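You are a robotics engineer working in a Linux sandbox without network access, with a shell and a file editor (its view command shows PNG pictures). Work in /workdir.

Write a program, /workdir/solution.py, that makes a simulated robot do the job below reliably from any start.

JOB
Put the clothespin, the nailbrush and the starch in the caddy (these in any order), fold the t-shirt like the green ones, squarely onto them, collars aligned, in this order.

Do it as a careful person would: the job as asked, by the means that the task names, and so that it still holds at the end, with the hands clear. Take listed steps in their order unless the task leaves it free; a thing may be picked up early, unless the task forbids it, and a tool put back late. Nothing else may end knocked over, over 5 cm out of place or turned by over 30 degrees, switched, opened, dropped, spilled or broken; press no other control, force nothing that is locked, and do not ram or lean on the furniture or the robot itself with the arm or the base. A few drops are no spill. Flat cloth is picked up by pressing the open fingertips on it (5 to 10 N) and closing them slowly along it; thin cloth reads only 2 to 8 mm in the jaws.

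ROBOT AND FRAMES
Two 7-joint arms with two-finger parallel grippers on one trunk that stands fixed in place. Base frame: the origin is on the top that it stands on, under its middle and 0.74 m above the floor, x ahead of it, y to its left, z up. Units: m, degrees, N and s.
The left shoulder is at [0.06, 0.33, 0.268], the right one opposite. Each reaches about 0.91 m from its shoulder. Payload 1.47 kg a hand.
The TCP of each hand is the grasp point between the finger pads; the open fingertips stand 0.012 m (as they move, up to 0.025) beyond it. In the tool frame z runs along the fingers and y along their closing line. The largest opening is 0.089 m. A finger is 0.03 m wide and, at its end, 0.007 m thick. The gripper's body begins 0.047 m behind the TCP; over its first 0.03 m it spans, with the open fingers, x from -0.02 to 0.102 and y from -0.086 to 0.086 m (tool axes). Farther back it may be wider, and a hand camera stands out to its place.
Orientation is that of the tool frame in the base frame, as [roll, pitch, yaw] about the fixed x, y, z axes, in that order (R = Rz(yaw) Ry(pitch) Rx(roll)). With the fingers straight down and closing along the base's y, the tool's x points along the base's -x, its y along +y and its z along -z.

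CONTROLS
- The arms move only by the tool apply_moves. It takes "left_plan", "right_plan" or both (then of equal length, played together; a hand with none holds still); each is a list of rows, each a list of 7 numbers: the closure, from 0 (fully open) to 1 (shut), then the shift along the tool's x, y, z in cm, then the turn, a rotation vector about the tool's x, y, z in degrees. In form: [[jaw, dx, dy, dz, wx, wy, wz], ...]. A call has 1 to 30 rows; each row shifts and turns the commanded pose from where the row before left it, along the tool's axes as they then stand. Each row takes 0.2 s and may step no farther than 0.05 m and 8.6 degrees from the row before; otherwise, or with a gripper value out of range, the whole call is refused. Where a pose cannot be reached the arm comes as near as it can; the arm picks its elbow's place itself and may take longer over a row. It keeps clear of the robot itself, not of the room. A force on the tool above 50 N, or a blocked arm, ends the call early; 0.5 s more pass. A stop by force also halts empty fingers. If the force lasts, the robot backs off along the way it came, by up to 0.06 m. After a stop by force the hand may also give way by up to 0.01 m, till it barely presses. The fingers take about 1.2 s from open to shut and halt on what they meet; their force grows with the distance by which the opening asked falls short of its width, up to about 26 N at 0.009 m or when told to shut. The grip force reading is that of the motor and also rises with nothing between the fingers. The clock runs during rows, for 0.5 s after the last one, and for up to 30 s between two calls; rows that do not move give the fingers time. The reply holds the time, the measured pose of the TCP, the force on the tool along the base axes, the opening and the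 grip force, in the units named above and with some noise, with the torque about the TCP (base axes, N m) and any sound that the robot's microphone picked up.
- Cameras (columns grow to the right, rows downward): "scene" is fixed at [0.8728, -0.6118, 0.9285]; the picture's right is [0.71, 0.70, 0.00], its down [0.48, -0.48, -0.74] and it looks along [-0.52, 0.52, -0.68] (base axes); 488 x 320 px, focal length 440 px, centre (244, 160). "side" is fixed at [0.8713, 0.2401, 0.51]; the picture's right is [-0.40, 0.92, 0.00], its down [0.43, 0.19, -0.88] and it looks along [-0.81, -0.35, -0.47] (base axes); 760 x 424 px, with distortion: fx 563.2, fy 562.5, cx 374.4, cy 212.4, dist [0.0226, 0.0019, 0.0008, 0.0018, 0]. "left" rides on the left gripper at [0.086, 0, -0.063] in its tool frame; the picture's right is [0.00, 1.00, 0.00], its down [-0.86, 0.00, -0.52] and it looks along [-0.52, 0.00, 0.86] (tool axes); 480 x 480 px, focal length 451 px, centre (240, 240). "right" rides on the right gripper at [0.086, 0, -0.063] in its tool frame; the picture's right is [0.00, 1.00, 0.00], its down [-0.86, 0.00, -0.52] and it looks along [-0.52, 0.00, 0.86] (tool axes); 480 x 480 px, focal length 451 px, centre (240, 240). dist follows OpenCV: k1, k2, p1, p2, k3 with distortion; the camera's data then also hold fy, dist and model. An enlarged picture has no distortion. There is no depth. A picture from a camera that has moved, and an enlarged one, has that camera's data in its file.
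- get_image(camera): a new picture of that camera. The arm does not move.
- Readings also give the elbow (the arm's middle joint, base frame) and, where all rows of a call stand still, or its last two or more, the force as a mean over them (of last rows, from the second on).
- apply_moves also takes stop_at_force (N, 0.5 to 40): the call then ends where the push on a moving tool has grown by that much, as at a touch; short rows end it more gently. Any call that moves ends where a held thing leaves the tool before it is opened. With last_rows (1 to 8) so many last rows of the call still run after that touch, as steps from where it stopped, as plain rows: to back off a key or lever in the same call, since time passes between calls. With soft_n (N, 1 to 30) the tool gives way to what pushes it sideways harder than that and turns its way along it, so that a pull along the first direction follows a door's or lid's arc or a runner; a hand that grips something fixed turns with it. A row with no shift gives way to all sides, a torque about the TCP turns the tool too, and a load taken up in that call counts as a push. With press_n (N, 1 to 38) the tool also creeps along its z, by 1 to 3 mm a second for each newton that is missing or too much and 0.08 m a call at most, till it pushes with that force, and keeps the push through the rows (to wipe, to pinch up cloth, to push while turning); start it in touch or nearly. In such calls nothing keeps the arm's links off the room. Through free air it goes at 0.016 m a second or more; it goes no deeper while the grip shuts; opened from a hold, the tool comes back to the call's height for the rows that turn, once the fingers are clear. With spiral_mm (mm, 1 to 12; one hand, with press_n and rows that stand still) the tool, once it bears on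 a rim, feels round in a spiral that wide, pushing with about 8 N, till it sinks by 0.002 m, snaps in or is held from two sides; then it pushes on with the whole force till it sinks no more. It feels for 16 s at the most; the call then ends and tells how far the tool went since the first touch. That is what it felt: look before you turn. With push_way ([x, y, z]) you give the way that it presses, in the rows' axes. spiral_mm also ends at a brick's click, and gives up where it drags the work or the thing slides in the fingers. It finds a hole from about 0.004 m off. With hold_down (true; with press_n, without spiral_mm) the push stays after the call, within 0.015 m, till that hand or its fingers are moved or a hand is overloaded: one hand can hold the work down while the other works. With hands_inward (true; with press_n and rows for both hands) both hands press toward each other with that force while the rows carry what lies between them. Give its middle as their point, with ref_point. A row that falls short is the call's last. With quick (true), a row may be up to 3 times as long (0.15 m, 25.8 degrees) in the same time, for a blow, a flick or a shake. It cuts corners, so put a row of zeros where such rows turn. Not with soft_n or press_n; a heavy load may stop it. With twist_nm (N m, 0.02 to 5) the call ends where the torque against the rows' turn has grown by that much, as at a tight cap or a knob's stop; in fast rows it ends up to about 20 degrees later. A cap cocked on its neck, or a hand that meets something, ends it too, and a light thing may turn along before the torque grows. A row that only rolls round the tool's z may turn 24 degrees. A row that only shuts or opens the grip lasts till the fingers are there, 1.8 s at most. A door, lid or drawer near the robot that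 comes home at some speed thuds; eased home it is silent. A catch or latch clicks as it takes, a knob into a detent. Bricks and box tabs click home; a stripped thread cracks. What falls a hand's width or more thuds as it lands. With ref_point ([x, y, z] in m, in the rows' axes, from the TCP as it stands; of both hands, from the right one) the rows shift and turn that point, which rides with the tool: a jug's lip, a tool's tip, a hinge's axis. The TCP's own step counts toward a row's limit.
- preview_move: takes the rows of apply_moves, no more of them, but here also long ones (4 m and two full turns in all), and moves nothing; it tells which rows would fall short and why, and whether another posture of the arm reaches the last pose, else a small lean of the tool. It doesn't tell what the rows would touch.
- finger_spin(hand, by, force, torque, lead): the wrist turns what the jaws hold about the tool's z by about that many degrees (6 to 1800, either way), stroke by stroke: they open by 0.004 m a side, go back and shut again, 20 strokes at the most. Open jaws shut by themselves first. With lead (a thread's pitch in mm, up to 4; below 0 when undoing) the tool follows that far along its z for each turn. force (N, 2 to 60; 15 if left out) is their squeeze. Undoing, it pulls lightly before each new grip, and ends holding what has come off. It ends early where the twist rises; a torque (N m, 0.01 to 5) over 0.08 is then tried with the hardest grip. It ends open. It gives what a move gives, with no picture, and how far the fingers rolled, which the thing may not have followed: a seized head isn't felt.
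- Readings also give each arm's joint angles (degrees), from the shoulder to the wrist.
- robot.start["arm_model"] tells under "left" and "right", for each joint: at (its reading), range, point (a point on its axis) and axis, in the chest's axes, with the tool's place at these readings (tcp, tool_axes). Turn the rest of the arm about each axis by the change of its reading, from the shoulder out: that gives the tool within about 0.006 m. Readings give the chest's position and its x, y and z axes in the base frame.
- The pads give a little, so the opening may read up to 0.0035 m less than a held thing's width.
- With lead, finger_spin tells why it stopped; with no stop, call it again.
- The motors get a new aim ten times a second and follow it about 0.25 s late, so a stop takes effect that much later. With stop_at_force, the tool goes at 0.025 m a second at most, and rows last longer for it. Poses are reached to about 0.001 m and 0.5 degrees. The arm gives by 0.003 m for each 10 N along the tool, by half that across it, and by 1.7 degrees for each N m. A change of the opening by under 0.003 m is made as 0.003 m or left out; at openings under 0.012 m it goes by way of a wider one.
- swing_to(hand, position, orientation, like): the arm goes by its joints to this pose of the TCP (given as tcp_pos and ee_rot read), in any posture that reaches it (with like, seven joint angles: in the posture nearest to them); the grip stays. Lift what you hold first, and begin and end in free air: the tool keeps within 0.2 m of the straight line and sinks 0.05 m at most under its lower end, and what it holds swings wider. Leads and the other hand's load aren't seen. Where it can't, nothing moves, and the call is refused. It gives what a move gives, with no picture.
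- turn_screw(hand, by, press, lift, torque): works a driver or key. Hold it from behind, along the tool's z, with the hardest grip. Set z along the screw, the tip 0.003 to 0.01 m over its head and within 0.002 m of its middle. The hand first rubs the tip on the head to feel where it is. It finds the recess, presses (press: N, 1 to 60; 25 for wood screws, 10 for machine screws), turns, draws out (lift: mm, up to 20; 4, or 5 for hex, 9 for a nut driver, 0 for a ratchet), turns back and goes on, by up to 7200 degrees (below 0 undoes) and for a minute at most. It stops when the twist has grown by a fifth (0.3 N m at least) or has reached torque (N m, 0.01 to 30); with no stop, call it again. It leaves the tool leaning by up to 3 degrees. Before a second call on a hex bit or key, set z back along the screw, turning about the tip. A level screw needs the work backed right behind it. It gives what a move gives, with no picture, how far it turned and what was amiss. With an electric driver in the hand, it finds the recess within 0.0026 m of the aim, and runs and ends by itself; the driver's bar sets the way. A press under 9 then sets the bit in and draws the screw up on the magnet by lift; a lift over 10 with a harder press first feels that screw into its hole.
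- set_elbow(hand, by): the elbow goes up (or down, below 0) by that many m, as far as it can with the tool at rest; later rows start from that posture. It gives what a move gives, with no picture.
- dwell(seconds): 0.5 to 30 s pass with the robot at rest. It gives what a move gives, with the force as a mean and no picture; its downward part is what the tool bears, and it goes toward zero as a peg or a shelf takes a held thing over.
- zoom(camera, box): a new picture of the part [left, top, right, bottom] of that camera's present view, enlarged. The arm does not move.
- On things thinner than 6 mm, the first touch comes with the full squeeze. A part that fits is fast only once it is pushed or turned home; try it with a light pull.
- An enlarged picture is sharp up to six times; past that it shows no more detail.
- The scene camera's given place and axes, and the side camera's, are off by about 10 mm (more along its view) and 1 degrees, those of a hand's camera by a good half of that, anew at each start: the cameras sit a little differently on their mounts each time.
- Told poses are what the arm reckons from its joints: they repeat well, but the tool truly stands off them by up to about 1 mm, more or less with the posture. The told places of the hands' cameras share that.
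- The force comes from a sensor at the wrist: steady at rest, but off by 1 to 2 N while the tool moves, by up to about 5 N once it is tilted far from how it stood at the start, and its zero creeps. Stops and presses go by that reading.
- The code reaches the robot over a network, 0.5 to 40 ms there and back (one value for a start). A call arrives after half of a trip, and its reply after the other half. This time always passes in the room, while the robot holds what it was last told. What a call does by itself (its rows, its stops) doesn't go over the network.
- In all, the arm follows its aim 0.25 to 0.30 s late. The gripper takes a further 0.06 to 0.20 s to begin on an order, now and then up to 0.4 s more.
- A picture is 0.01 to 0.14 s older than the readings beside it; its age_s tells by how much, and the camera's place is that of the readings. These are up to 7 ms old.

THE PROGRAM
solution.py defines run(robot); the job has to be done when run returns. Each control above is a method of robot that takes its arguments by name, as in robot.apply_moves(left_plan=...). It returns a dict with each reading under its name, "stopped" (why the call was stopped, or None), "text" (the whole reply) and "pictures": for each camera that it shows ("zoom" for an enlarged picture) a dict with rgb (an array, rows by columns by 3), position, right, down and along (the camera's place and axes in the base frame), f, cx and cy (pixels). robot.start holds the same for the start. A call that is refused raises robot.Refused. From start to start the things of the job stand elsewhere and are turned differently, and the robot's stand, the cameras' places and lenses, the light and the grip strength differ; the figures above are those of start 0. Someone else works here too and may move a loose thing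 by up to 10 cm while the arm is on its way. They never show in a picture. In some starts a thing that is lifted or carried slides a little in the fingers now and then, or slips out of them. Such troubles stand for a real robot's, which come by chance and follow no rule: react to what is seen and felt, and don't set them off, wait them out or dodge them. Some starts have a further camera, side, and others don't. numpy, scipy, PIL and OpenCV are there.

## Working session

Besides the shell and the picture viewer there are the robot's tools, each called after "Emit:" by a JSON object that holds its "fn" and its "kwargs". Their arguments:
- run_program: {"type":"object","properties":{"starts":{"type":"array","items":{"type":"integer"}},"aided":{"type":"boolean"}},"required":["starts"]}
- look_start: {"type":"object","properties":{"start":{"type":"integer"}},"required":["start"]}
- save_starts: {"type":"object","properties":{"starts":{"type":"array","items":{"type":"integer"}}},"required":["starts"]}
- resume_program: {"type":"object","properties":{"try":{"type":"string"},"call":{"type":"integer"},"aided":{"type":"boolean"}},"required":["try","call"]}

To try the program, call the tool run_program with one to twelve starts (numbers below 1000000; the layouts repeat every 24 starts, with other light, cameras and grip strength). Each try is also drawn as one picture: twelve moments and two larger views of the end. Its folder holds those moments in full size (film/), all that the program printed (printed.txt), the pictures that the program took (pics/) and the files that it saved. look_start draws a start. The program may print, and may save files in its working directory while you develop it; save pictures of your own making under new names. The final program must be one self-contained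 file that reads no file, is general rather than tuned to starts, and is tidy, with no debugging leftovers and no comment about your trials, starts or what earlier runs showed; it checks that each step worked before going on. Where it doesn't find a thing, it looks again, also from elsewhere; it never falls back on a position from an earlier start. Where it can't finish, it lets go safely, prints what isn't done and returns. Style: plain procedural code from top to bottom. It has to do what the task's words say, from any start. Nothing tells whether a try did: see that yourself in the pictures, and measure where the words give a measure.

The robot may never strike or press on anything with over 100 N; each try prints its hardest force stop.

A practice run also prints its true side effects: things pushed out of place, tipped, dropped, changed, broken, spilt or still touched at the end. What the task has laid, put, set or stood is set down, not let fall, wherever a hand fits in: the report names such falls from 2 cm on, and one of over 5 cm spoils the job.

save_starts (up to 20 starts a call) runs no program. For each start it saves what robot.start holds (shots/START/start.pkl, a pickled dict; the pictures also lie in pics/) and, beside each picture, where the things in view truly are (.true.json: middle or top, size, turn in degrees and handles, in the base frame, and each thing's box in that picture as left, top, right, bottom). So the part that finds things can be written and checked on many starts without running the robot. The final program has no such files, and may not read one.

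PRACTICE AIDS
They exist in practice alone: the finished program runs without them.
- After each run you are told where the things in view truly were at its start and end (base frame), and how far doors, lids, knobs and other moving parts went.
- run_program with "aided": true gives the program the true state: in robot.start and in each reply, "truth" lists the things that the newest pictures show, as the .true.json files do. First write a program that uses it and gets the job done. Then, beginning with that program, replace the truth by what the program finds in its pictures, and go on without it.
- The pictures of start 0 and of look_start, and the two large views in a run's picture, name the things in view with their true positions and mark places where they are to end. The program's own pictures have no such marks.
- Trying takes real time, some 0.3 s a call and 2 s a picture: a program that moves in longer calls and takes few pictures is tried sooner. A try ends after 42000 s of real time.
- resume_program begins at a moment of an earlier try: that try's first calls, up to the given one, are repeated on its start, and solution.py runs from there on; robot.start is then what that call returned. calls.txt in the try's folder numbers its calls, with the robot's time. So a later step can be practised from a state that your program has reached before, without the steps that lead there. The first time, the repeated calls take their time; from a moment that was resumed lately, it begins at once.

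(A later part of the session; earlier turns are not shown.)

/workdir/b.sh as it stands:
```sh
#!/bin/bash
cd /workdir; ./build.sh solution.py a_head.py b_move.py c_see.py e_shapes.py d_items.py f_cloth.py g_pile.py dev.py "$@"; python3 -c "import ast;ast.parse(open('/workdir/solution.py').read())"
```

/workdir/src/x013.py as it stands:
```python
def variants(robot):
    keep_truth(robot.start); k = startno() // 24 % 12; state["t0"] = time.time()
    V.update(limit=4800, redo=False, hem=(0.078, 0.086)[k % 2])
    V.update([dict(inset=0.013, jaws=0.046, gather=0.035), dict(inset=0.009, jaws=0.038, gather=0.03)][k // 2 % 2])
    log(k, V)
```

```bash
cd /workdir && cat m13.py && ls && cat tplace.py | head -40 && grep -h "^room" runs/012_*/log.txt && ls runs | tail -15
```

```text
import sys; sys.path.insert(0,'/workdir')
from mock1 import *
PL=pickle.load(open('/workdir/places.pkl','rb'))
def hook(s):
    m=s.m; tag=m.state['tag']; W=m.state.get('work')
    def put(P,z=0.005): s.scene['yellow']=(np.array(P),z)
    s.T=[dict(name='yellow t-shirt',centre=[0,0,0],own_corners=[],neck=[0,0,0],lies_open=0,top_z=0)]
    if tag in('room','back') and 'work' in m.state and s.__dict__.get('slid')!=tag:
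        s.slid=tag; s.scene['caddy']=(s.scene['caddy'][0]+s.shift*(1 if tag=='room' else -1),.042)
        for k in('starch','nailbrush','clothespin'): s.scene.pop(k,None)
    if tag=='ends0': put(m.placed(W,[(0.2,-0.1),(0.29,-0.1),(0.3,0.0),(0.26,0.07),(0.22,0.02)]))
    if tag=='o1': put(m.placed(W,[(0.03,-0.14),(0.03,0.14),(0.2,0.17),(0.335,0.155),(0.325,-0.155),(0.2,-0.17)]))
    if tag in('o2',): put(m.placed(W+[0.005,0,2],m.FLAT))
    tp=lambda P,lo:np.c_[P[:,0],np.clip(P[:,1],-lo*np.interp(P[:,0],[0,.24],[.066,.089]),np.interp(P[:,0],[0,.24],[.066,.089]))]; F=m.evenly(m.FLAT,.004)
    if tag=='side1': put(m.placed(W+[0.005,0,2],tp(F,9)))
    if tag=='side2': put(m.placed(W+[0.005,0,2],tp(F,1)))
    if tag=='cross': put(m.placed(W+[0.005,0,2],np.clip(m.FLAT,(0.205,-.092),(1,.092))))
    if tag in('lay','home','back'): put(s.scene['pile'][0],0.05)
Robot.set_elbow=lambda s,hand,by:dict(s.r,pictures={})
def swing(s,hand,position,orientation,like):
    s.r[hand+'_joint angles']=like; s.r[hand+'_tcp_pos']=position; s.r[hand+'_ee_rot']=orientation
    if abs(like[6])>170: s.warn('swingJ7',hand,(round(like[6]),np.round(position,2)))
    return s.apply_moves(**{hand+'_plan':[[1-s.m.state['opening'][hand]/0.089,0,0,0,0,0,0]]})
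Robot.swing_to=swing
for k in map(int,sys.argv[1:]):
    m,r=load(k); r.n=k; r.hook=hook; m.calibrate=lambda v:0; P=PL[k%24]; m.MOCK=1
    m.table_outline=lambda v:np.array(P['table'],float); r.edge=P['table'][:,0].max()
    r.scene['pile']=(m.placed(P['pf'],m.FOLDED),.036)
    m.find_hem=lambda v,o:tuple(m.placed(m.state['work'],[(0.325,-0.155),(0.335,0.155)]))
    m.fill_caddy=lambda:[]; m.shows_print=lambda v:m.state['tag'] in('lay','back')
    pr=m.plan_room
    def room():
        f,r.shift=pr(); return f,r.shift
    m.plan_room=room
    bp=m.next_push
    def push(*a):
        p,sh=bp(*a); r.scene['pile']=(r.scene['pile'][0]+sh,.036); return p,sh
    m.next_push=push
    print(k,flush=True); m.run(r); sys.stdout.flush(); os.system("grep -A22 Traceback log.txt | tail -8; grep -E 'NOTDONE|^room|^fault|^corner' log.txt | cut -c1-60 | tr '\n' '|'; echo")
b.sh
build.sh
cal.py
crop.py
kin.py
layouts.pkl
layouts.py
lib0.py
lib1.py
lib2.py
m10.py
m13.py
m8.py
mock0.py
mock1.py
mont.py
off.py
pics
places.pkl
rect.py
runs
shots
show.py
solution.py
src
src_009
src_012
start0
sub.py
tab.py
them.py
them2.py
thm.py
titems.py
tplace.py
tres.py
tstage.py
ttail.py
view
import sys,time
from off import *
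from mont import mont
ns=prog('a_head.py','b_move.py','c_see.py','e_shapes.py'); globals().update(ns)
ims=[];names=[];out={}
for d in sorted(glob.glob('runs/004*')+glob.glob('runs/005*'),key=lambda d:int(d.split('start')[1])):
    n=int(d.split('start')[1])
    if n in out: continue
    vs=[]
    for f in sorted(glob.glob(d+'/[LR][01].pkl'))+sorted(glob.glob(d+'/[LR][23].pkl')): vs.append(viewof(ns,f))
    state['table']=table_outline(vs[:4])
    for name in('caddy','pile'):
        F=[f for f in (find_thing(v,name) for v in vs) if f]
        state[name]=min(F,key=lambda f:f['misfit']) if F else dict(middle=np.array([-0.1,0.47]),axis=direction(45),outline=None)
        if not F: print(n,'no',name)
    pf=folded_frame(state['pile']['outline']) if state['pile']['outline'] is not None else np.array([-0.02,0.55,225])
    t=time.time(); fr,sh=plan_room(); t=time.time()-t; c0=dict(state['caddy']); state['caddy']=dict(c0,middle=c0['middle']+sh)
    out[n]=dict(table=state['table'],caddy=c0,shift=sh,pile=state['pile'],pf=pf,frame=fr)
    h=placed(fr,[(0.012,0.14),(0.012,-0.14)])
    print(n,fr.round(3).tolist(),sh.round(3),'over',round(-depths_in(state['table'],placed(fr,FLAT)).min(),3),'base',round(distance(h[0],SHOULDER[LEFT]),3),round(distance(h[1],SHOULDER[RIGHT]),3),'caddy',depths_in(footprint(state['caddy'],'caddy'),placed(fr,evenly(FLAT,.01))).max().round(3),'pile',depths_in(footprint(state['pile'],'pile'),placed(fr,evenly(FLAT,.01))).max().round(3),round(t,1))
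    im=np.full((300,420,3),255,'u1'); P=lambda p:np.int32((np.asarray(p)[...,::-1]+(0.62,0.28))*300)
    for poly,c in((state['table'],(200,100,0)),(footprint(state['caddy'],'caddy'),(0,0,255)),(placed(pf,FOLDED),(0,150,0)),(placed(fr,FLAT),(0,180,220))): cv2.polylines(im,[P(poly)],True,c,2)
    for c,r in((SHOULDER[LEFT],.065),(SHOULDER[RIGHT],.065),(MAST,.05)): cv2.circle(im,P(c),int(r*300),(0,0,0),1)
    ims.append(im); names.append(str(n))
pickle.dump(out,open('places.pkl','wb')); mont([cv2.resize(i,None,fx=.7,fy=.7,interpolation=cv2.INTER_AREA) for i in ims],'view/a.png',5,None,names)
room [0.096 0.015 0.597] [-0.011 -0.177] [ 0.234 -0.135] {'name': 'caddy', 'centre': [0.235, -0.135, 0.021], 'size': [0.135, 0.15, 0.042], 'yaw': 90.0, 'tilt': 0, 'foot_top_z': [0.0, 0.042]}
room [0.097 0.015 0.579] [-0.011 -0.179] [ 0.235 -0.135] {'name': 'caddy', 'centre': [0.235, -0.135, 0.021], 'size': [0.135, 0.15, 0.042], 'yaw': 90.0, 'tilt': 0, 'foot_top_z': [0.0, 0.042]}
room [0.098 0.015 0.593] [-0.012 -0.18 ] [ 0.236 -0.134] {'name': 'caddy', 'centre': [0.235, -0.135, 0.021], 'size': [0.135, 0.15, 0.042], 'yaw': 90.0, 'tilt': 0, 'foot_top_z': [0.0, 0.042]}
room [ 0.098 -0.022 -0.276] [-0.01  -0.049] [ 0.235 -0.336] {'name': 'caddy', 'centre': [0.235, -0.335, 0.021], 'size': [0.135, 0.15, 0.042], 'yaw': 90.0, 'tilt': 0, 'foot_top_z': [0.0, 0.042]}
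room [0.099 0.001 0.122] [ 0.001 -0.135] [ 0.235 -0.234] {'name': 'caddy', 'centre': [0.235, -0.235, 0.021], 'size': [0.135, 0.15, 0.042], 'yaw': 90.0, 'tilt': 0, 'foot_top_z': [0.0, 0.042]}
room [0.144 0.014 0.309] [-0.032 -0.202] [ 0.348 -0.127] {'name': 'caddy', 'centre': [0.348, -0.127, 0.021], 'size': [0.135, 0.15, 0.042], 'yaw': -47.0, 'tilt': 0, 'foot_top_z': [0.0, 0.042]}
room [0.08  0.015 7.944] [ 0.037 -0.114] [ 0.187 -0.185] {'name': 'caddy', 'centre': [0.185, -0.185, 0.021], 'size': [0.135, 0.15, 0.042], 'yaw': 90.0, 'tilt': 0, 'foot_top_z': [0.0, 0.042]}
room [0.145 0.002 0.082] [-0.104 -0.21 ] [ 0.361 -0.126] {'name': 'caddy', 'centre': [0.361, -0.127, 0.021], 'size': [0.135, 0.15, 0.042], 'yaw': -12.0, 'tilt': 0, 'foot_top_z': [0.0, 0.042]}
room [0.08  0.015 7.939] [ 0.036 -0.122] [ 0.187 -0.185] {'name': 'caddy', 'centre': [0.185, -0.185, 0.021], 'size': [0.135, 0.15, 0.042], 'yaw': 90.0, 'tilt': 0, 'foot_top_z': [0.0, 0.042]}
room [0.08  0.015 8.164] [ 0.035 -0.113] [ 0.188 -0.186] {'name': 'caddy', 'centre': [0.185, -0.185, 0.021], 'size': [0.135, 0.15, 0.042], 'yaw': 90.0, 'tilt': 0, 'foot_top_z': [0.0, 0.042]}
room [0.098 0.014 0.573] [-0.011 -0.178] [ 0.235 -0.136] {'name': 'caddy', 'centre': [0.235, -0.135, 0.021], 'size': [0.135, 0.15, 0.042], 'yaw': 90.0, 'tilt': 0, 'foot_top_z': [0.0, 0.042]}
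room [ 0.08  -0.015 -7.542] [-0.  0.] [ 0.187 -0.484] {'name': 'caddy', 'centre': [0.185, -0.485, 0.021], 'size': [0.135, 0.15, 0.042], 'yaw': 90.0, 'tilt': 0, 'foot_top_z': [0.0, 0.042]}
011_start24
011_start27
011_start38
012_start101
012_start126
012_start151
012_start177
012_start204
012_start231
012_start256
012_start285
012_start289
012_start312
012_start50
012_start75
```

```bash
cd /workdir && python3 tplace.py 2>&1 | tail -24
```

```text
0 [0.08, 0.0, 0.069] [ 0.034 -0.182] over 0.022 base 0.193 0.193 caddy -0.068 pile -0.186 0.3
1 [0.082, 0.0, 0.024] [ 0.025 -0.186] over 0.009 base 0.193 0.193 caddy -0.07 pile -0.107 0.4
2 [0.101, 0.013, 0.044] [-0.02  -0.187] over -0.013 base 0.185 0.21 caddy -0.054 pile -0.184 0.4
3 [0.083, -0.019, -3.898] [-0. -0.] over 0.023 base 0.214 0.173 caddy -0.122 pile -0.012 0.2
4 [0.096, 0.014, 0.053] [-0.014 -0.181] over -0.012 base 0.182 0.21 caddy -0.051 pile -0.13 0.4
5 [0.101, 0.011, 0.04] [-0.006 -0.183] over -0.012 base 0.186 0.208 caddy -0.056 pile -0.231 0.5
6 [0.104, 0.014, 0.044] [-0.01  -0.179] over -0.012 base 0.185 0.212 caddy -0.053 pile -0.274 0.3
7 [0.104, 0.013, 0.065] [-0.005 -0.179] over -0.012 base 0.186 0.21 caddy -0.045 pile -0.132 0.4
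9 [0.095, -0.033, -0.04] [-0.014 -0.065] over -0.013 base 0.228 0.164 caddy -0.068 pile -0.017 0.3
10 [0.091, 0.014, 0.056] [-0.005 -0.179] over -0.012 base 0.181 0.208 caddy -0.049 pile -0.198 0.4
11 [0.097, 0.025, 0.055] [-0.122 -0.062] over -0.013 base 0.172 0.221 caddy -0.06 pile -0.148 0.2
12 [0.11, 0.001, 0.012] [-0.015 -0.115] over -0.013 base 0.199 0.201 caddy -0.067 pile -0.198 0.4
14 [0.098, 0.012, 0.044] [-0.014 -0.18 ] over -0.012 base 0.185 0.208 caddy -0.053 pile -0.174 0.3
15 [0.152, 0.015, 0.019] [-0.057 -0.207] over -0.015 base 0.203 0.23 caddy -0.055 pile -0.168 0.3
16 [0.081, -0.0, -0.012] [ 0.027 -0.179] over 0.016 base 0.193 0.193 caddy -0.069 pile -0.235 0.3
17 [0.101, 0.035, 0.066] [-0.081 -0.17 ] over -0.012 base 0.164 0.231 caddy -0.049 pile -0.12 0.2
19 no pile
19 [0.093, -0.055, -1.448] [-0.095 -0.242] over -0.008 base 0.25 0.141 caddy -0.046 pile -0.308 0.3
20 [0.146, 0.001, 0.004] [-0.057 -0.116] over -0.013 base 0.213 0.215 caddy -0.072 pile -0.197 0.2
21 [0.151, 0.002, 0.005] [-0.109 -0.197] over -0.013 base 0.214 0.218 caddy -0.068 pile -0.123 0.2
22 [0.101, 0.002, 0.012] [-0.006 -0.176] over -0.013 base 0.196 0.199 caddy -0.066 pile -0.174 0.4
23 [0.102, 0.001, 0.009] [-0.003 -0.124] over -0.012 base 0.196 0.199 caddy -0.067 pile -0.173 0.3
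```

```bash
cd /workdir && ./b.sh h_run.py x013.py && rm -rf src_013 && cp -r src src_013
```

```text
(no output)
```

Emit:
{"fn": "run_program", "kwargs": {"starts": [28,56,82,107,133,158,185,210,235,356,286,311], "aided": true}}

```text
start 28: the program ran to its end; ended at 407 s after 269 calls; force stops 0; side effects: none; picture: runs/013_start28/film.png
truly, at the start (base frame, m): clothespin middle [0.4, -0.13, 0.008], turned -121.0 degrees; line caddy top [0.235, -0.135, 0.004], turned 90.0 degrees; nailbrush middle [0.441, -0.25, 0.012], turned -106.0 degrees; starch middle [0.39, -0.031, 0.013], turned -115.0 degrees; yellow t-shirt middle [0.259, 0.208, 0.024], its own corners (two of the hem, then the upper outer ends) [[0.276, 0.183, 0.001], [0.279, 0.208, 0.001], [0.22, 0.246, 0.001], [0.34, 0.221, 0.007]], the middle of its top edge [0.202, 0.186, 0.01], 24% lying open; caddy middle [0.235, -0.135, 0.021], turned 90.0 degrees
truly, at the end (base frame, m): clothespin middle [0.209, -0.109, 0.012], turned -179.0 degrees; line caddy top [0.233, -0.136, 0.004], turned 90.0 degrees; nailbrush middle [0.204, -0.164, 0.016], turned -179.0 degrees; starch middle [0.281, -0.136, 0.017], turned -90.0 degrees; yellow t-shirt middle [0.204, 0.51, 0.055], its own corners (two of the hem, then the upper outer ends) [[0.128, 0.479, 0.044], [0.156, 0.573, 0.051], [0.142, 0.492, 0.054], [0.147, 0.55, 0.043]], the middle of its top edge [0.079, 0.521, 0.032], 31% lying open; folded green t-shirt middle [0.201, 0.512, 0.031], turned 83.0 degrees; folded green t-shirt middle [0.198, 0.522, 0.01], turned 81.0 degrees; caddy middle [0.233, -0.136, 0.021], turned 90.0 degrees

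start 56: the program ran to its end; ended at 372 s after 238 calls; force stops 0; side effects: none; picture: runs/013_start56/film.png
truly, at the start (base frame, m): clothespin middle [0.405, 0.009, 0.008], turned -89.0 degrees; line caddy top [0.235, -0.135, 0.004], turned 90.0 degrees; nailbrush middle [0.285, 0.038, 0.012], turned 10.0 degrees; starch middle [0.365, -0.175, 0.013], turned -92.0 degrees; yellow t-shirt middle [0.264, 0.195, 0.024], its own corners (two of the hem, then the upper outer ends) [[0.277, 0.168, 0.001], [0.284, 0.192, 0.001], [0.231, 0.238, 0.001], [0.346, 0.196, 0.007]], the middle of its top edge [0.205, 0.182, 0.01], 23% lying open; caddy middle [0.235, -0.135, 0.021], turned 90.0 degrees
truly, at the end (base frame, m): clothespin middle [0.212, -0.103, 0.012], turned 179.0 degrees; line caddy top [0.236, -0.133, 0.004], turned 90.0 degrees; nailbrush middle [0.209, -0.157, 0.016], turned -1.0 degrees; starch middle [0.286, -0.133, 0.017], turned -90.0 degrees; yellow t-shirt middle [0.28, 0.61, 0.056], its own corners (two of the hem, then the upper outer ends) [[0.246, 0.522, 0.051], [0.218, 0.61, 0.05], [0.218, 0.563, 0.056], [0.213, 0.622, 0.054]], the middle of its top edge [0.158, 0.577, 0.035], 29% lying open; folded green t-shirt middle [0.277, 0.608, 0.031], turned 108.0 degrees; folded green t-shirt middle [0.275, 0.605, 0.01], turned 107.0 degrees; caddy middle [0.236, -0.133, 0.021], turned 90.0 degrees

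start 82: the program ran to its end; ended at 374 s after 237 calls; force stops 0; side effects: none; picture: runs/013_start82/film.png
truly, at the start (base frame, m): clothespin middle [0.463, -0.081, 0.008], turned -114.0 degrees; line caddy top [0.235, -0.135, 0.004], turned 90.0 degrees; nailbrush middle [0.389, 0.045, 0.012], turned 85.0 degrees; starch middle [0.382, -0.246, 0.013], turned -49.0 degrees; yellow t-shirt middle [0.303, 0.274, 0.024], its own corners (two of the hem, then the upper outer ends) [[0.318, 0.247, 0.001], [0.324, 0.271, 0.001], [0.268, 0.315, 0.001], [0.386, 0.279, 0.007]], the middle of its top edge [0.245, 0.258, 0.01], 23% lying open; caddy middle [0.235, -0.135, 0.021], turned 90.0 degrees
truly, at the end (base frame, m): clothespin middle [0.209, -0.106, 0.012], turned -179.0 degrees; line caddy top [0.236, -0.133, 0.004], turned 90.0 degrees; nailbrush middle [0.208, -0.159, 0.016], turned 1.0 degrees; starch middle [0.282, -0.132, 0.017], turned -89.0 degrees; yellow t-shirt middle [0.333, 0.544, 0.055], its own corners (two of the hem, then the upper outer ends) [[0.269, 0.475, 0.047], [0.264, 0.585, 0.047], [0.278, 0.511, 0.063], [0.26, 0.521, 0.043]], the middle of its top edge [0.208, 0.54, 0.035], 31% lying open; folded green t-shirt middle [0.332, 0.544, 0.031], turned 100.0 degrees; folded green t-shirt middle [0.336, 0.525, 0.01], turned 99.0 degrees; caddy middle [0.236, -0.133, 0.021], turned 90.0 degrees

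start 107: the program ran to its end; ended at 254 s after 166 calls; force stops 0; side effects: line caddy was pushed out of place; picture: runs/013_start107/film.png
truly, at the start (base frame, m): clothespin middle [0.498, -0.208, 0.008], turned 140.0 degrees; line caddy top [0.337, -0.231, 0.004], turned 13.0 degrees; nailbrush middle [0.335, -0.007, 0.012], turned -102.0 degrees; starch middle [0.472, -0.049, 0.013], turned -101.0 degrees; yellow t-shirt middle [0.292, 0.266, 0.024], its own corners (two of the hem, then the upper outer ends) [[0.298, 0.236, 0.001], [0.311, 0.258, 0.001], [0.271, 0.316, 0.001], [0.372, 0.246, 0.007]], the middle of its top edge [0.232, 0.269, 0.01], 24% lying open; caddy middle [0.337, -0.231, 0.021], turned 13.0 degrees
truly, at the end (base frame, m): clothespin middle [0.182, -0.328, 0.012], turned -77.0 degrees; line caddy top [0.213, -0.294, 0.004], turned 13.0 degrees; nailbrush middle [0.244, -0.314, 0.016], turned -77.0 degrees; starch middle [0.201, -0.246, 0.017], turned 13.0 degrees; yellow t-shirt middle [0.255, 0.033, 0.011], its own corners (two of the hem, then the upper outer ends) [[0.12, 0.183, 0.007], [0.338, 0.093, 0.014], [0.138, -0.127, 0.008], [0.429, 0.153, 0.007]], the middle of its top edge [0.338, -0.095, 0.002], 47% lying open; caddy middle [0.213, -0.294, 0.021], turned 13.0 degrees

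start 133: the program ran to its end; ended at 365 s after 233 calls; force stops 0; side effects: none; picture: runs/013_start133/film.png
truly, at the start (base frame, m): clothespin middle [0.432, -0.167, 0.008], turned 69.0 degrees; line caddy top [0.235, -0.135, 0.004], turned 90.0 degrees; nailbrush middle [0.368, -0.114, 0.012], turned 81.0 degrees; starch middle [0.485, 0.067, 0.013], turned 160.0 degrees; yellow t-shirt middle [0.247, 0.237, 0.024], its own corners (two of the hem, then the upper outer ends) [[0.244, 0.207, 0.001], [0.263, 0.224, 0.001], [0.242, 0.291, 0.001], [0.318, 0.195, 0.007]], the middle of its top edge [0.19, 0.257, 0.01], 23% lying open; caddy middle [0.235, -0.135, 0.021], turned 90.0 degrees
truly, at the end (base frame, m): clothespin middle [0.215, -0.107, 0.012], turned -1.0 degrees; line caddy top [0.234, -0.135, 0.004], turned 90.0 degrees; nailbrush middle [0.208, -0.161, 0.016], turned -1.0 degrees; starch middle [0.281, -0.136, 0.017], turned 90.0 degrees; yellow t-shirt middle [0.302, 0.593, 0.056], its own corners (two of the hem, then the upper outer ends) [[0.241, 0.546, 0.047], [0.233, 0.608, 0.047], [0.254, 0.567, 0.071], [0.24, 0.604, 0.054]], the middle of its top edge [0.181, 0.569, 0.043], 29% lying open; caddy middle [0.234, -0.135, 0.021], turned 90.0 degrees

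start 158: the program ran to its end; ended at 409 s after 253 calls; force stops 0; side effects: none; picture: runs/013_start158/film.png
truly, at the start (base frame, m): clothespin middle [0.392, -0.18, 0.008], turned -85.0 degrees; line caddy top [0.235, -0.135, 0.004], turned 90.0 degrees; nailbrush middle [0.436, -0.021, 0.012], turned -72.0 degrees; starch middle [0.379, -0.288, 0.013], turned 110.0 degrees; yellow t-shirt middle [0.261, 0.244, 0.024], its own corners (two of the hem, then the upper outer ends) [[0.256, 0.214, 0.001], [0.276, 0.23, 0.001], [0.258, 0.299, 0.001], [0.329, 0.199, 0.007]], the middle of its top edge [0.205, 0.267, 0.01], 23% lying open; caddy middle [0.235, -0.135, 0.021], turned 90.0 degrees
truly, at the end (base frame, m): clothespin middle [0.212, -0.11, 0.012], turned -179.0 degrees; line caddy top [0.234, -0.136, 0.004], turned 90.0 degrees; nailbrush middle [0.207, -0.164, 0.016], turned -179.0 degrees; starch middle [0.283, -0.137, 0.017], turned 89.0 degrees; yellow t-shirt middle [0.219, 0.577, 0.056], its own corners (two of the hem, then the upper outer ends) [[0.132, 0.545, 0.043], [0.161, 0.629, 0.055], [0.146, 0.548, 0.059], [0.182, 0.617, 0.056]], the middle of its top edge [0.098, 0.602, 0.037], 29% lying open; folded green t-shirt middle [0.217, 0.577, 0.031], turned 80.0 degrees; folded green t-shirt middle [0.215, 0.588, 0.01], turned 79.0 degrees; caddy middle [0.234, -0.136, 0.021], turned 90.0 degrees

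start 185: the program ran to its end; ended at 425 s after 273 calls; force stops 0; side effects: none; picture: runs/013_start185/film.png
truly, at the start (base frame, m): clothespin middle [0.479, -0.255, 0.008], turned 22.0 degrees; line caddy top [0.294, -0.116, 0.004], turned -150.0 degrees; nailbrush middle [0.424, -0.15, 0.012], turned 96.0 degrees; starch middle [0.485, -0.034, 0.013], turned -36.0 degrees; yellow t-shirt middle [0.306, 0.257, 0.024], its own corners (two of the hem, then the upper outer ends) [[0.307, 0.226, 0.001], [0.323, 0.245, 0.001], [0.293, 0.31, 0.001], [0.381, 0.224, 0.007]], the middle of its top edge [0.246, 0.269, 0.01], 24% lying open; caddy middle [0.294, -0.116, 0.021], turned -150.0 degrees
truly, at the end (base frame, m): clothespin middle [0.273, -0.153, 0.012], turned 119.0 degrees; line caddy top [0.291, -0.117, 0.004], turned -151.0 degrees; nailbrush middle [0.325, -0.128, 0.016], turned 119.0 degrees; starch middle [0.267, -0.077, 0.017], turned 29.0 degrees; yellow t-shirt middle [0.231, 0.524, 0.056], its own corners (two of the hem, then the upper outer ends) [[0.142, 0.484, 0.048], [0.181, 0.561, 0.05], [0.145, 0.519, 0.052], [0.188, 0.558, 0.062]], the middle of its top edge [0.117, 0.56, 0.029], 29% lying open; folded green t-shirt middle [0.233, 0.523, 0.031], turned 74.0 degrees; folded green t-shirt middle [0.231, 0.526, 0.01], turned 72.0 degrees; caddy middle [0.291, -0.117, 0.021], turned -151.0 degrees

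start 210: the program ran to its end; ended at 402 s after 256 calls; force stops 0; side effects: none; picture: runs/013_start210/film.png
truly, at the start (base frame, m): clothespin middle [0.357, -0.03, 0.008], turned -8.0 degrees; line caddy top [0.268, -0.185, 0.004], turned -162.0 degrees; nailbrush middle [0.429, -0.244, 0.012], turned 13.0 degrees; starch middle [0.467, 0.08, 0.013], turned -60.0 degrees; yellow t-shirt middle [0.332, 0.271, 0.024], its own corners (two of the hem, then the upper outer ends) [[0.349, 0.246, 0.001], [0.352, 0.271, 0.001], [0.292, 0.308, 0.001], [0.413, 0.286, 0.007]], the middle of its top edge [0.275, 0.248, 0.01], 23% lying open; caddy middle [0.268, -0.185, 0.021], turned -162.0 degrees; folded green t-shirt middle [0.288, 0.494, 0.031], turned 72.0 degrees; folded green t-shirt middle [0.293, 0.5, 0.01], turned 69.0 degrees
truly, at the end (base frame, m): clothespin middle [0.248, -0.215, 0.012], turned 107.0 degrees; nailbrush middle [0.303, -0.202, 0.016], turned 108.0 degrees; starch middle [0.256, -0.141, 0.017], turned 18.0 degrees; yellow t-shirt middle [0.301, 0.489, 0.056], its own corners (two of the hem, then the upper outer ends) [[0.239, 0.486, 0.046], [0.251, 0.527, 0.046], [0.226, 0.473, 0.065], [0.256, 0.515, 0.057]], the middle of its top edge [0.179, 0.522, 0.024], 30% lying open; folded green t-shirt middle [0.298, 0.485, 0.031], turned 74.0 degrees; folded green t-shirt middle [0.296, 0.491, 0.01], turned 72.0 degrees; caddy middle [0.269, -0.185, 0.021], turned -162.0 degrees

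start 235: the program ran to its end; ended at 335 s after 208 calls; force stops 0; side effects: line caddy was pushed out of place; pressed on porch wall with the arm or base; picture: runs/013_start235/film.png
truly, at the start (base frame, m): clothespin middle [0.428, 0.079, 0.008], turned 162.0 degrees; line caddy top [0.332, -0.141, 0.004], turned 135.0 degrees; nailbrush middle [0.485, -0.053, 0.012], turned 167.0 degrees; starch middle [0.559, -0.137, 0.013], turned 135.0 degrees; yellow t-shirt middle [0.098, 0.135, 0.024], its own corners (two of the hem, then the upper outer ends) [[0.119, 0.112, 0.001], [0.118, 0.138, 0.001], [0.053, 0.166, 0.001], [0.176, 0.161, 0.007]], the middle of its top edge [0.045, 0.104, 0.01], 24% lying open; caddy middle [0.332, -0.141, 0.021], turned 135.0 degrees
truly, at the end (base frame, m): clothespin middle [0.219, -0.39, 0.012], turned -138.0 degrees; line caddy top [0.257, -0.405, 0.004], turned 135.0 degrees; nailbrush middle [0.256, -0.442, 0.016], turned -135.0 degrees; starch middle [0.29, -0.371, 0.017], turned 134.0 degrees; yellow t-shirt middle [0.325, -0.071, 0.032], its own corners (two of the hem, then the upper outer ends) [[0.359, -0.008, 0.003], [0.352, 0.027, 0.004], [0.33, -0.077, 0.001], [0.375, -0.086, 0.024]], the middle of its top edge [0.313, -0.137, 0.041], 24% lying open; caddy middle [0.257, -0.405, 0.021], turned 135.0 degrees

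start 356: the program ran to its end; ended at 291 s after 187 calls; force stops 0; side effects: line caddy was pushed out of place; picture: runs/013_start356/film.png
truly, at the start (base frame, m): clothespin middle [0.528, -0.174, 0.008], turned 64.0 degrees; line caddy top [0.285, -0.185, 0.004], turned 90.0 degrees; nailbrush middle [0.475, -0.047, 0.012], turned 86.0 degrees; starch middle [0.421, -0.247, 0.013], turned 115.0 degrees; yellow t-shirt middle [0.396, 0.157, 0.024], its own corners (two of the hem, then the upper outer ends) [[0.397, 0.126, 0.001], [0.413, 0.145, 0.001], [0.384, 0.21, 0.001], [0.471, 0.124, 0.007]], the middle of its top edge [0.337, 0.17, 0.01], 23% lying open; caddy middle [0.285, -0.185, 0.021], turned 90.0 degrees
truly, at the end (base frame, m): clothespin middle [0.204, -0.271, 0.012], turned -1.0 degrees; line caddy top [0.226, -0.3, 0.004], turned 90.0 degrees; nailbrush middle [0.198, -0.324, 0.016], turned -1.0 degrees; starch middle [0.272, -0.3, 0.017], turned 90.0 degrees; yellow t-shirt middle [0.317, 0.002, 0.012], its own corners (two of the hem, then the upper outer ends) [[0.164, -0.148, 0.002], [0.423, -0.025, 0.006], [0.158, 0.121, 0.014], [0.48, -0.128, 0.006]], the middle of its top edge [0.394, 0.121, 0.002], 45% lying open; caddy middle [0.226, -0.3, 0.021], turned 90.0 degrees

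start 286: the program ran to its end; ended at 368 s after 237 calls; force stops 0; side effects: none; picture: runs/013_start286/film.png
truly, at the start (base frame, m): clothespin middle [0.464, -0.041, 0.008], turned 76.0 degrees; line caddy top [0.235, -0.185, 0.004], turned 90.0 degrees; nailbrush middle [0.393, -0.077, 0.012], turned 104.0 degrees; starch middle [0.357, -0.236, 0.013], turned 89.0 degrees; yellow t-shirt middle [0.263, 0.177, 0.024], its own corners (two of the hem, then the upper outer ends) [[0.276, 0.15, 0.001], [0.283, 0.173, 0.001], [0.231, 0.222, 0.001], [0.345, 0.176, 0.007]], the middle of its top edge [0.203, 0.167, 0.01], 23% lying open; caddy middle [0.235, -0.185, 0.021], turned 90.0 degrees
truly, at the end (base frame, m): clothespin middle [0.212, -0.154, 0.012], turned -2.0 degrees; line caddy top [0.236, -0.184, 0.004], turned 90.0 degrees; nailbrush middle [0.207, -0.207, 0.016], turned -1.0 degrees; starch middle [0.283, -0.184, 0.017], turned 90.0 degrees; yellow t-shirt middle [0.271, 0.515, 0.058], its own corners (two of the hem, then the upper outer ends) [[0.223, 0.451, 0.053], [0.203, 0.528, 0.056], [0.215, 0.5, 0.069], [0.208, 0.493, 0.047]], the middle of its top edge [0.154, 0.471, 0.04], 29% lying open; folded green t-shirt middle [0.267, 0.509, 0.031], turned 115.0 degrees; folded green t-shirt middle [0.268, 0.511, 0.01], turned 114.0 degrees; caddy middle [0.236, -0.184, 0.021], turned 90.0 degrees

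start 311: the program ran to its end; ended at 440 s after 261 calls; force stops 0; side effects: line caddy was pushed out of place; picture: runs/013_start311/film.png
truly, at the start (base frame, m): clothespin middle [0.462, -0.244, 0.008], turned 84.0 degrees; line caddy top [0.235, -0.235, 0.004], turned 90.0 degrees; nailbrush middle [0.348, -0.101, 0.012], turned 86.0 degrees; starch middle [0.4, -0.344, 0.013], turned -110.0 degrees; yellow t-shirt middle [0.295, 0.146, 0.024], its own corners (two of the hem, then the upper outer ends) [[0.295, 0.115, 0.001], [0.312, 0.134, 0.001], [0.285, 0.199, 0.001], [0.369, 0.11, 0.007]], the middle of its top edge [0.237, 0.161, 0.01], 23% lying open; caddy middle [0.235, -0.235, 0.021], turned 90.0 degrees
truly, at the end (base frame, m): clothespin middle [0.206, -0.332, 0.012], turned 0.0 degrees; line caddy top [0.226, -0.361, 0.004], turned 91.0 degrees; nailbrush middle [0.203, -0.385, 0.016], turned -1.0 degrees; starch middle [0.276, -0.362, 0.017], turned -89.0 degrees; yellow t-shirt middle [0.373, 0.03, 0.013], its own corners (two of the hem, then the upper outer ends) [[0.462, 0.034, 0.016], [0.411, 0.062, 0.021], [0.417, -0.008, 0.009], [0.402, 0.07, 0.013]], the middle of its top edge [0.488, 0.034, 0.002], 27% lying open; caddy middle [0.226, -0.361, 0.021], turned 91.0 degrees
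```

```bash
cd /workdir && for d in runs/013_*; do echo "== $d"; grep -E "^[0-9]+ \{|NOTDONE|^flat|^fault|^result|^bundle|^span|Traceback|Exit|Error|^failed|^room" $d/log.txt | cut -c1-190; done
```

```text
== runs/013_start107
4 {'limit': 4800, 'redo': False, 'hem': 0.078, 'inset': 0.013, 'jaws': 0.046, 'gather': 0.035}
failed [] []
room [0.097 0.026 0.055] [-0.124 -0.062]
flat [ 2.9000e-02  3.2400e-01 -7.1204e+01] work [0.097 0.026 0.055] gap 0.0646 body 0.0 collar 0.0 shoulders 0.0 [0.33381968 0.16028631]
span 0.32499999999999996
flat [ 0.127 -0.006  4.691] work [0.097 0.026 0.055] gap 0.0328 body 0.82 collar 0.03 shoulders 0.0 None
span 0.385
flat [ 0.159  0.01  -9.19 ] work [0.097 0.026 0.055] gap 0.0395 body 0.37 collar 0.0 shoulders 0.0 None
span 0.4750000000000001
flat [ 0.159  0.03  -6.582] work [0.097 0.026 0.055] gap 0.0376 body 0.58 collar 0.0 shoulders 0.0 None
Traceback (most recent call last):
SystemExit
== runs/013_start133
5 {'limit': 4800, 'redo': False, 'hem': 0.086, 'inset': 0.013, 'jaws': 0.046, 'gather': 0.035}
failed [] []
room [0.097 0.016 0.055] [-0.01  -0.177]
flat [ 4.2900e-01 -7.0000e-03  7.0814e+01] work [0.097 0.016 0.055] gap 0.0647 body 0.0 collar 0.0 shoulders 0.0 None
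span 0.355
flat [  0.147   0.014 -10.233] work [0.097 0.016 0.055] gap 0.0325 body 0.81 collar 0.0 shoulders 0.04 None
flat [0.09  0.022 0.034] work [0.097 0.016 0.055] gap 0.0091 body 1.0 collar 1.0 shoulders 1.0 [0.51553073 0.02573144]
bundle 0.225 0.188 0.869
result [[-0.003, -0.004], [0.009, 0.011]] fill 0.877 neck [0.23  0.001] out [np.float64(0.01), np.float64(0.002)]
fault None
result [[0.003, 0.003], [0.004, 0.002]] fill 0.884 neck [ 0.226 -0.011] out [np.float64(0.006), np.float64(0.004)]
== runs/013_start158
6 {'limit': 4800, 'redo': False, 'hem': 0.078, 'inset': 0.009, 'jaws': 0.038, 'gather': 0.03}
failed [] []
room [0.098 0.015 0.054] [-0.011 -0.178]
flat [ 4.2800e-01 -1.0000e-02  6.7396e+01] work [0.098 0.015 0.054] gap 0.0636 body 0.0 collar 0.0 shoulders 0.0 None
span 0.355
flat [ 0.14   0.024 -3.339] work [0.098 0.015 0.054] gap 0.029 body 0.71 collar 0.0 shoulders 0.0 None
flat [ 0.103  0.021 -0.067] work [0.098 0.015 0.054] gap 0.0034 body 1.0 collar 1.0 shoulders 1.0 [0.51947886 0.02433718]
bundle 0.219 0.181 0.909
result [[-0.008, 0.006], [0.014, 0.001]] fill 0.884 neck [ 0.236 -0.006] out [np.float64(0.007), np.float64(0.006)]
fault None
result [[0.004, 0.004], [0.003, 0.004]] fill 0.794 neck [ 0.225 -0.004] out [np.float64(0.007), np.float64(0.012)]
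== runs/013_start185
7 {'limit': 4800, 'redo': False, 'hem': 0.086, 'inset': 0.009, 'jaws': 0.038, 'gather': 0.03}
failed [] []
room [0.098 0.038 0.066] [-0.065 -0.166]
flat [ -0.028   0.246 -21.42 ] work [0.098 0.038 0.066] gap 0.0384 body 0.14 collar 0.27 shoulders 0.0 None
span 0.385
flat [ 0.14   0.028 -4.984] work [0.098 0.038 0.066] gap 0.0295 body 0.78 collar 0.0 shoulders 0.0 None
flat [0.096 0.032 3.255] work [0.098 0.038 0.066] gap 0.0071 body 1.0 collar 1.0 shoulders 1.0 [0.5149934  0.05418881]
bundle 0.221 0.181 0.886
result [[-0.009, 0.008], [0.011, 0.001]] fill 0.771 neck False out [np.float64(0.018), np.float64(0.026)]
fault it is not square
result [[0.003, 0.003], [0.003, 0.004]] fill 0.774 neck False out [np.float64(0.01), np.float64(0.015)]
== runs/013_start210
8 {'limit': 4800, 'redo': False, 'hem': 0.078, 'inset': 0.013, 'jaws': 0.046, 'gather': 0.035}
failed [] []
room [0.099 0.031 0.056] [-0.056 -0.104]
flat [ 0.056  0.085 11.258] work [0.099 0.031 0.056] gap 0.0376 body 0.14 collar 0.26 shoulders 0.0 None
span 0.41500000000000004
flat [ 0.17   0.016 -8.439] work [0.099 0.031 0.056] gap 0.031 body 0.71 collar 0.0 shoulders 0.0 None
flat [ 0.096  0.039 -0.749] work [0.099 0.031 0.056] gap 0.0092 body 1.0 collar 1.0 shoulders 1.0 [0.52046082 0.03797048]
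bundle 0.229 0.177 0.912
result [[-0.001, 0.008], [0.016, -0.005]] fill 0.871 neck False out [np.float64(0.005), np.float64(0.01)]
fault its collar is not in the middle
result [[0.007, 0.001], [0.007, 0.002]] fill 0.881 neck [0.23  0.003] out [np.float64(0.007), np.float64(0.006)]
== runs/013_start235
9 {'limit': 4800, 'redo': False, 'hem': 0.086, 'inset': 0.013, 'jaws': 0.046, 'gather': 0.035}
failed [] []
room [ 0.094 -0.05  -0.904] [-0.075 -0.264]
flat [ 3.0000e-02  1.2800e-01 -5.7305e+01] work [ 0.094 -0.05  -0.904] gap 0.0374 body 0.17 collar 0.0 shoulders 0.0 None
NOTDONE a move ended early (stopped in row 12 (right hand): the arm was blocked; the commanded pose is now the measured one)
flat [  0.113   0.128 -25.27 ] work [ 0.094 -0.05  -0.904] gap 0.0405 body 0.18 collar 0.45 shoulders 0.0 None
span 0.355
flat [ 0.099 -0.034 -5.655] work [ 0.094 -0.05  -0.904] gap 0.0465 body 0.42 collar 0.0 shoulders 0.0 None
span 0.385
flat [ 0.13  -0.029 -5.804] work [ 0.094 -0.05  -0.904] gap 0.0422 body 0.57 collar 0.0 shoulders 0.0 None
NOTDONE a move ended early (stopped in row 1 (right hand): the arm was blocked; the commanded pose is now the measured one)
flat [ 0.128 -0.031 -4.983] work [ 0.094 -0.05  -0.904] gap 0.0421 body 0.59 collar 0.0 shoulders 0.0 None
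NOTDONE a move ended early (stopped in row 3 (right hand): the arm was blocked (upper arm on something outside); the commanded pose is now the measured one)
flat [ 0.129 -0.03  -5.556] work [ 0.094 -0.05  -0.904] gap 0.042 body 0.59 collar 0.0 shoulders 0.0 None
NOTDONE a move ended early (stopped in row 2 (right hand): the arm was blocked (upper arm on something outside); the commanded pose is now the measured one)
flat [0.007 0.035 2.743] work [ 0.094 -0.05  -0.904] gap 0.0319 body 0.16 collar 0.79 shoulders 0.0 [0.42259252 0.04248125]
Traceback (most recent call last):
SystemExit
== runs/013_start28
1 {'limit': 4800, 'redo': False, 'hem': 0.086, 'inset': 0.013, 'jaws': 0.046, 'gather': 0.035}
failed [] []
room [0.097 0.016 0.054] [-0.011 -0.178]
flat [-2.0000e-03  1.5400e-01 -4.7513e+01] work [0.097 0.016 0.054] gap 0.0648 body 0.0 collar 0.0 shoulders 0.0 [0.33711822 0.1254022 ]
span 0.385
flat [  0.071   0.099 -33.916] work [0.097 0.016 0.054] gap 0.0264 body 0.76 collar 1.0 shoulders 0.11 None
flat [0.091 0.012 3.853] work [0.097 0.016 0.054] gap 0.0078 body 1.0 collar 1.0 shoulders 1.0 [0.5149471  0.03254665]
bundle 0.229 0.18 0.905
result [[-0.003, 0.003], [0.017, 0.008]] fill 0.875 neck [0.237 0.003] out [np.float64(0.007), np.float64(0.003)]
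fault None
result [[0.007, 0.004], [0.007, 0.006]] fill 0.882 neck [ 0.229 -0.003] out [np.float64(0.002), np.float64(0.005)]
== runs/013_start286
11 {'limit': 4800, 'redo': False, 'hem': 0.086, 'inset': 0.009, 'jaws': 0.038, 'gather': 0.03}
failed [] []
room [0.095 0.002 0.013] [-0.012 -0.174]
flat [ 2.0000e-03  1.5000e-01 -5.4819e+01] work [0.095 0.002 0.013] gap 0.0657 body 0.0 collar 0.0 shoulders 0.0 [0.32564779 0.08342408]
span 0.44500000000000006
flat [ 0.023 -0.022  7.321] work [0.095 0.002 0.013] gap 0.0351 body 0.6 collar 1.0 shoulders 0.01 None
flat [ 0.098  0.008 -0.424] work [0.095 0.002 0.013] gap 0.0077 body 1.0 collar 1.0 shoulders 1.0 [0.51410217 0.01822818]
bundle 0.218 0.18 0.904
result [[-0.008, 0.01], [0.011, -0.001]] fill 0.873 neck [ 0.233 -0.01 ] out [np.float64(0.003), np.float64(0.007)]
fault None
result [[0.004, 0.002], [0.004, 0.002]] fill 0.791 neck [0.223 0.001] out [np.float64(0.01), np.float64(0.002)]
== runs/013_start311
0 {'limit': 4800, 'redo': False, 'hem': 0.078, 'inset': 0.013, 'jaws': 0.046, 'gather': 0.035}
failed [] []
room [0.097 0.001 0.013] [-0.01  -0.125]
flat [ -0.035   0.135 -20.522] work [0.097 0.001 0.013] gap 0.0388 body 0.16 collar 0.3 shoulders 0.0 None
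span 0.385
flat [1.340e-01 7.000e-03 9.288e+00] work [0.097 0.001 0.013] gap 0.0334 body 0.48 collar 0.0 shoulders 0.0 [ 0.35239395 -0.01384162]
flat [0.095 0.016 0.973] work [0.097 0.001 0.013] gap 0.0058 body 1.0 collar 1.0 shoulders 1.0 [0.50846137 0.0354053 ]
bundle 0.226 0.186 0.899
NOTDONE the pile does not slide to its place
flat [  0.089   0.044 -27.041] work [0.097 0.001 0.013] gap 0.0488 body 0.23 collar 0.04 shoulders 0.0 None
Traceback (most recent call last):
SystemExit
== runs/013_start356
2 {'limit': 4800, 'redo': False, 'hem': 0.078, 'inset': 0.009, 'jaws': 0.038, 'gather': 0.03}
failed [] []
room [0.147 0.001 0.003] [-0.058 -0.115]
flat [  0.064   0.139 -20.275] work [0.147 0.001 0.003] gap 0.0381 body 0.14 collar 0.27 shoulders 0.0 None
span 0.385
flat [1.7300e-01 3.0000e-03 1.1293e+01] work [0.147 0.001 0.003] gap 0.0358 body 0.47 collar 0.0 shoulders 0.0 None
flat [0.148 0.025 2.072] work [0.147 0.001 0.003] gap 0.0301 body 0.78 collar 0.0 shoulders 0.0 None
span 0.41500000000000004
flat [ 2.0000e-01 -2.0000e-03  1.9004e+01] work [0.147 0.001 0.003] gap 0.037 body 0.49 collar 0.0 shoulders 0.0 None
span 0.485
flat [ 0.214 -0.009  7.578] work [0.147 0.001 0.003] gap 0.042 body 0.52 collar 0.0 shoulders 0.0 None
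Traceback (most recent call last):
SystemExit
== runs/013_start56
2 {'limit': 4800, 'redo': False, 'hem': 0.078, 'inset': 0.009, 'jaws': 0.038, 'gather': 0.03}
failed [] []
room [0.099 0.015 0.052] [-0.012 -0.18 ]
flat [-3.0000e-03  1.8200e-01 -5.6383e+01] work [0.099 0.015 0.052] gap 0.0651 body 0.0 collar 0.0 shoulders 0.0 [0.32844144 0.10301116]
span 0.385
flat [ 0.041  0.021 -5.831] work [0.099 0.015 0.052] gap 0.0283 body 0.76 collar 1.0 shoulders 0.66 None
flat [0.092 0.017 2.078] work [0.099 0.015 0.052] gap 0.0053 body 1.0 collar 1.0 shoulders 1.0 [0.515491   0.03578686]
bundle 0.223 0.173 0.905
result [[-0.005, 0.006], [0.017, 0.001]] fill 0.743 neck [ 0.239 -0.009] out [np.float64(0.016), np.float64(0.024)]
fault it is not square
result [[0.006, 0.004], [0.006, 0.004]] fill 0.749 neck [ 0.229 -0.007] out [np.float64(0.011), np.float64(0.019)]
== runs/013_start82
3 {'limit': 4800, 'redo': False, 'hem': 0.086, 'inset': 0.009, 'jaws': 0.038, 'gather': 0.03}
failed [] []
room [0.098 0.015 0.054] [-0.013 -0.179]
flat [ 2.0000e-03  2.2700e-01 -1.2551e+01] work [0.098 0.015 0.054] gap 0.0419 body 0.2 collar 0.24 shoulders 0.0 None
span 0.355
flat [  0.076   0.11  -39.653] work [0.098 0.015 0.054] gap 0.0258 body 0.75 collar 1.0 shoulders 0.02 None
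flat [ 0.092  0.028 -2.765] work [0.098 0.015 0.054] gap 0.008 body 1.0 collar 1.0 shoulders 1.0 [0.51641992 0.0232906 ]
bundle 0.222 0.186 0.896
result [[-0.003, 0.012], [0.016, 0.009]] fill 0.842 neck [ 0.237 -0.017] out [np.float64(0.01), np.float64(0.011)]
fault None
result [[0.006, 0.011], [0.006, 0.01]] fill 0.856 neck [ 0.229 -0.013] out [np.float64(0.012), np.float64(0.006)]
```

```bash
cd /workdir && cat tres.py && ./tres.py 4 '013_*/*_lay_left'
```

```text
#!/usr/bin/env python3
# tres.py run 'glob' : the shirt on the pile in the true pile frame (collar down), with true box
import sys
from off import *
from mont import mont
ns=prog('a_head.py','b_move.py','c_see.py','e_shapes.py'); globals().update(ns)
ims=[];N=[]; S=1100
for f in [f for p in sys.argv[2:] for f in sorted(glob.glob('runs/'+p+'.pkl'))]:
    d=f.rsplit('/',1)[0]
    for g in sorted(glob.glob(d+'/0[1-4]_*left.pkl')): viewof(ns,g)
    v=viewof(ns,f); G=None
    for g in sorted(glob.glob(d+'/*.pkl')):
        if g>f and G and not g.endswith(('resscene.pkl','resside.pkl')): break
        t=[t for t in pickle.load(open(g,'rb')).get('truth') or [] if 'green' in t['name']]
        if t: G=max(t,key=lambda t:t['centre'][2])
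    fr=np.array([*G['centre'][:2],G['yaw']+90]); t=v['truth']['yellow t-shirt']
    X,Y=np.arange(-.15,.15,1/S),np.arange(-.14,.14,1/S)
    P=placed(fr,np.dstack(np.meshgrid(X,Y,indexing='ij')).reshape(-1,2)); c,ax=camera(v); r=(np.c_[P,np.full(len(P),.058)]-c)@ax; px=np.float32(r[:,:2]/r[:,2:]*v['f']+239.5).reshape(len(X),len(Y),2)
    im=cv2.remap(v['rgb'],px,None,cv2.INTER_CUBIC)[...,::-1].copy(); q=lambda p:(int((p[1]+.14)*S),int((p[0]+.15)*S))
    cv2.rectangle(im,q((-.1145,-.0945)),q((.1145,.0945)),(255,255,255),1); cv2.line(im,q((.05,0)),q((.14,0)),(255,255,255),1)
    C=in_frame(fr,np.array(t['corners'])[:,:2]); O=in_frame(fr,np.array(t['own_corners'])[:,:2]); K=in_frame(fr,np.array([t['neck'][:2]]))[0]
    for p in C: cv2.circle(im,q(p),3,(255,0,0),-1)
    for p in O: cv2.circle(im,q(p),3,(255,0,255),-1)
    cv2.circle(im,q(K),3,(0,0,0),-1)
    o=in_frame(fr,shirt_outline(v,.058))
    print(f.split('start')[1][:-9].ljust(14),'seen',(np.r_[o.min(0),o.max(0)]*1000).round().astype(int),'corners',(C*1000).round().astype(int).tolist(),'neck',(K*1000).round(),'top',t['top_z'],'mid',(in_frame(fr,np.array([t['centre'][:2]]))[0]*1000).round())
    ims.append(im); N.append(f.split('start')[1][:-9])
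mont(ims,'view/a.png',int(sys.argv[1]),None,N)
133/39_lay     seen [-113  -88  123  108] corners [[108, -73], [88, 107], [-109, 76], [-107, -82]] neck [112.   4.] top 0.08 mid [-11.   3.]
158/40_lay     seen [-108  -97  127   99] corners [[108, -100], [103, 94], [-97, 88], [-100, -86]] neck [121.  -4.] top 0.075 mid [-2.  0.]
185/44_lay     seen [-107 -100  125   96] corners [[113, 82], [-98, 75], [-96, -82], [112, -97]] neck [119.  -4.] top 0.079 mid [ 1. -1.]
210/40_lay     seen [-114 -102  129   89] corners [[123, 83], [-103, 69], [-101, -86], [110, -90]] neck [124.  -4.] top 0.078 mid [-3. -4.]
28/44_lay      seen [-112  -96  129  103] corners [[115, -81], [107, 100], [-103, 80], [-103, -87]] neck [121.   3.] top 0.076 mid [-4.  1.]
286/39_lay     seen [-108 -106  123   91] corners [[100, -105], [106, 76], [-96, 84], [-101, -82]] neck [117. -12.] top 0.082 mid [-6. -3.]
56/41_lay      seen [-113  -99  129   96] corners [[113, -91], [112, 82], [-103, 70], [-102, -79]] neck [121.  -7.] top 0.079 mid [-4.  0.]
82/41_lay      seen [-113 -106  129  104] corners [[108, -94], [108, 103], [-93, 88], [-110, -83]] neck [122. -17.] top 0.08 mid [-2.  1.]
```

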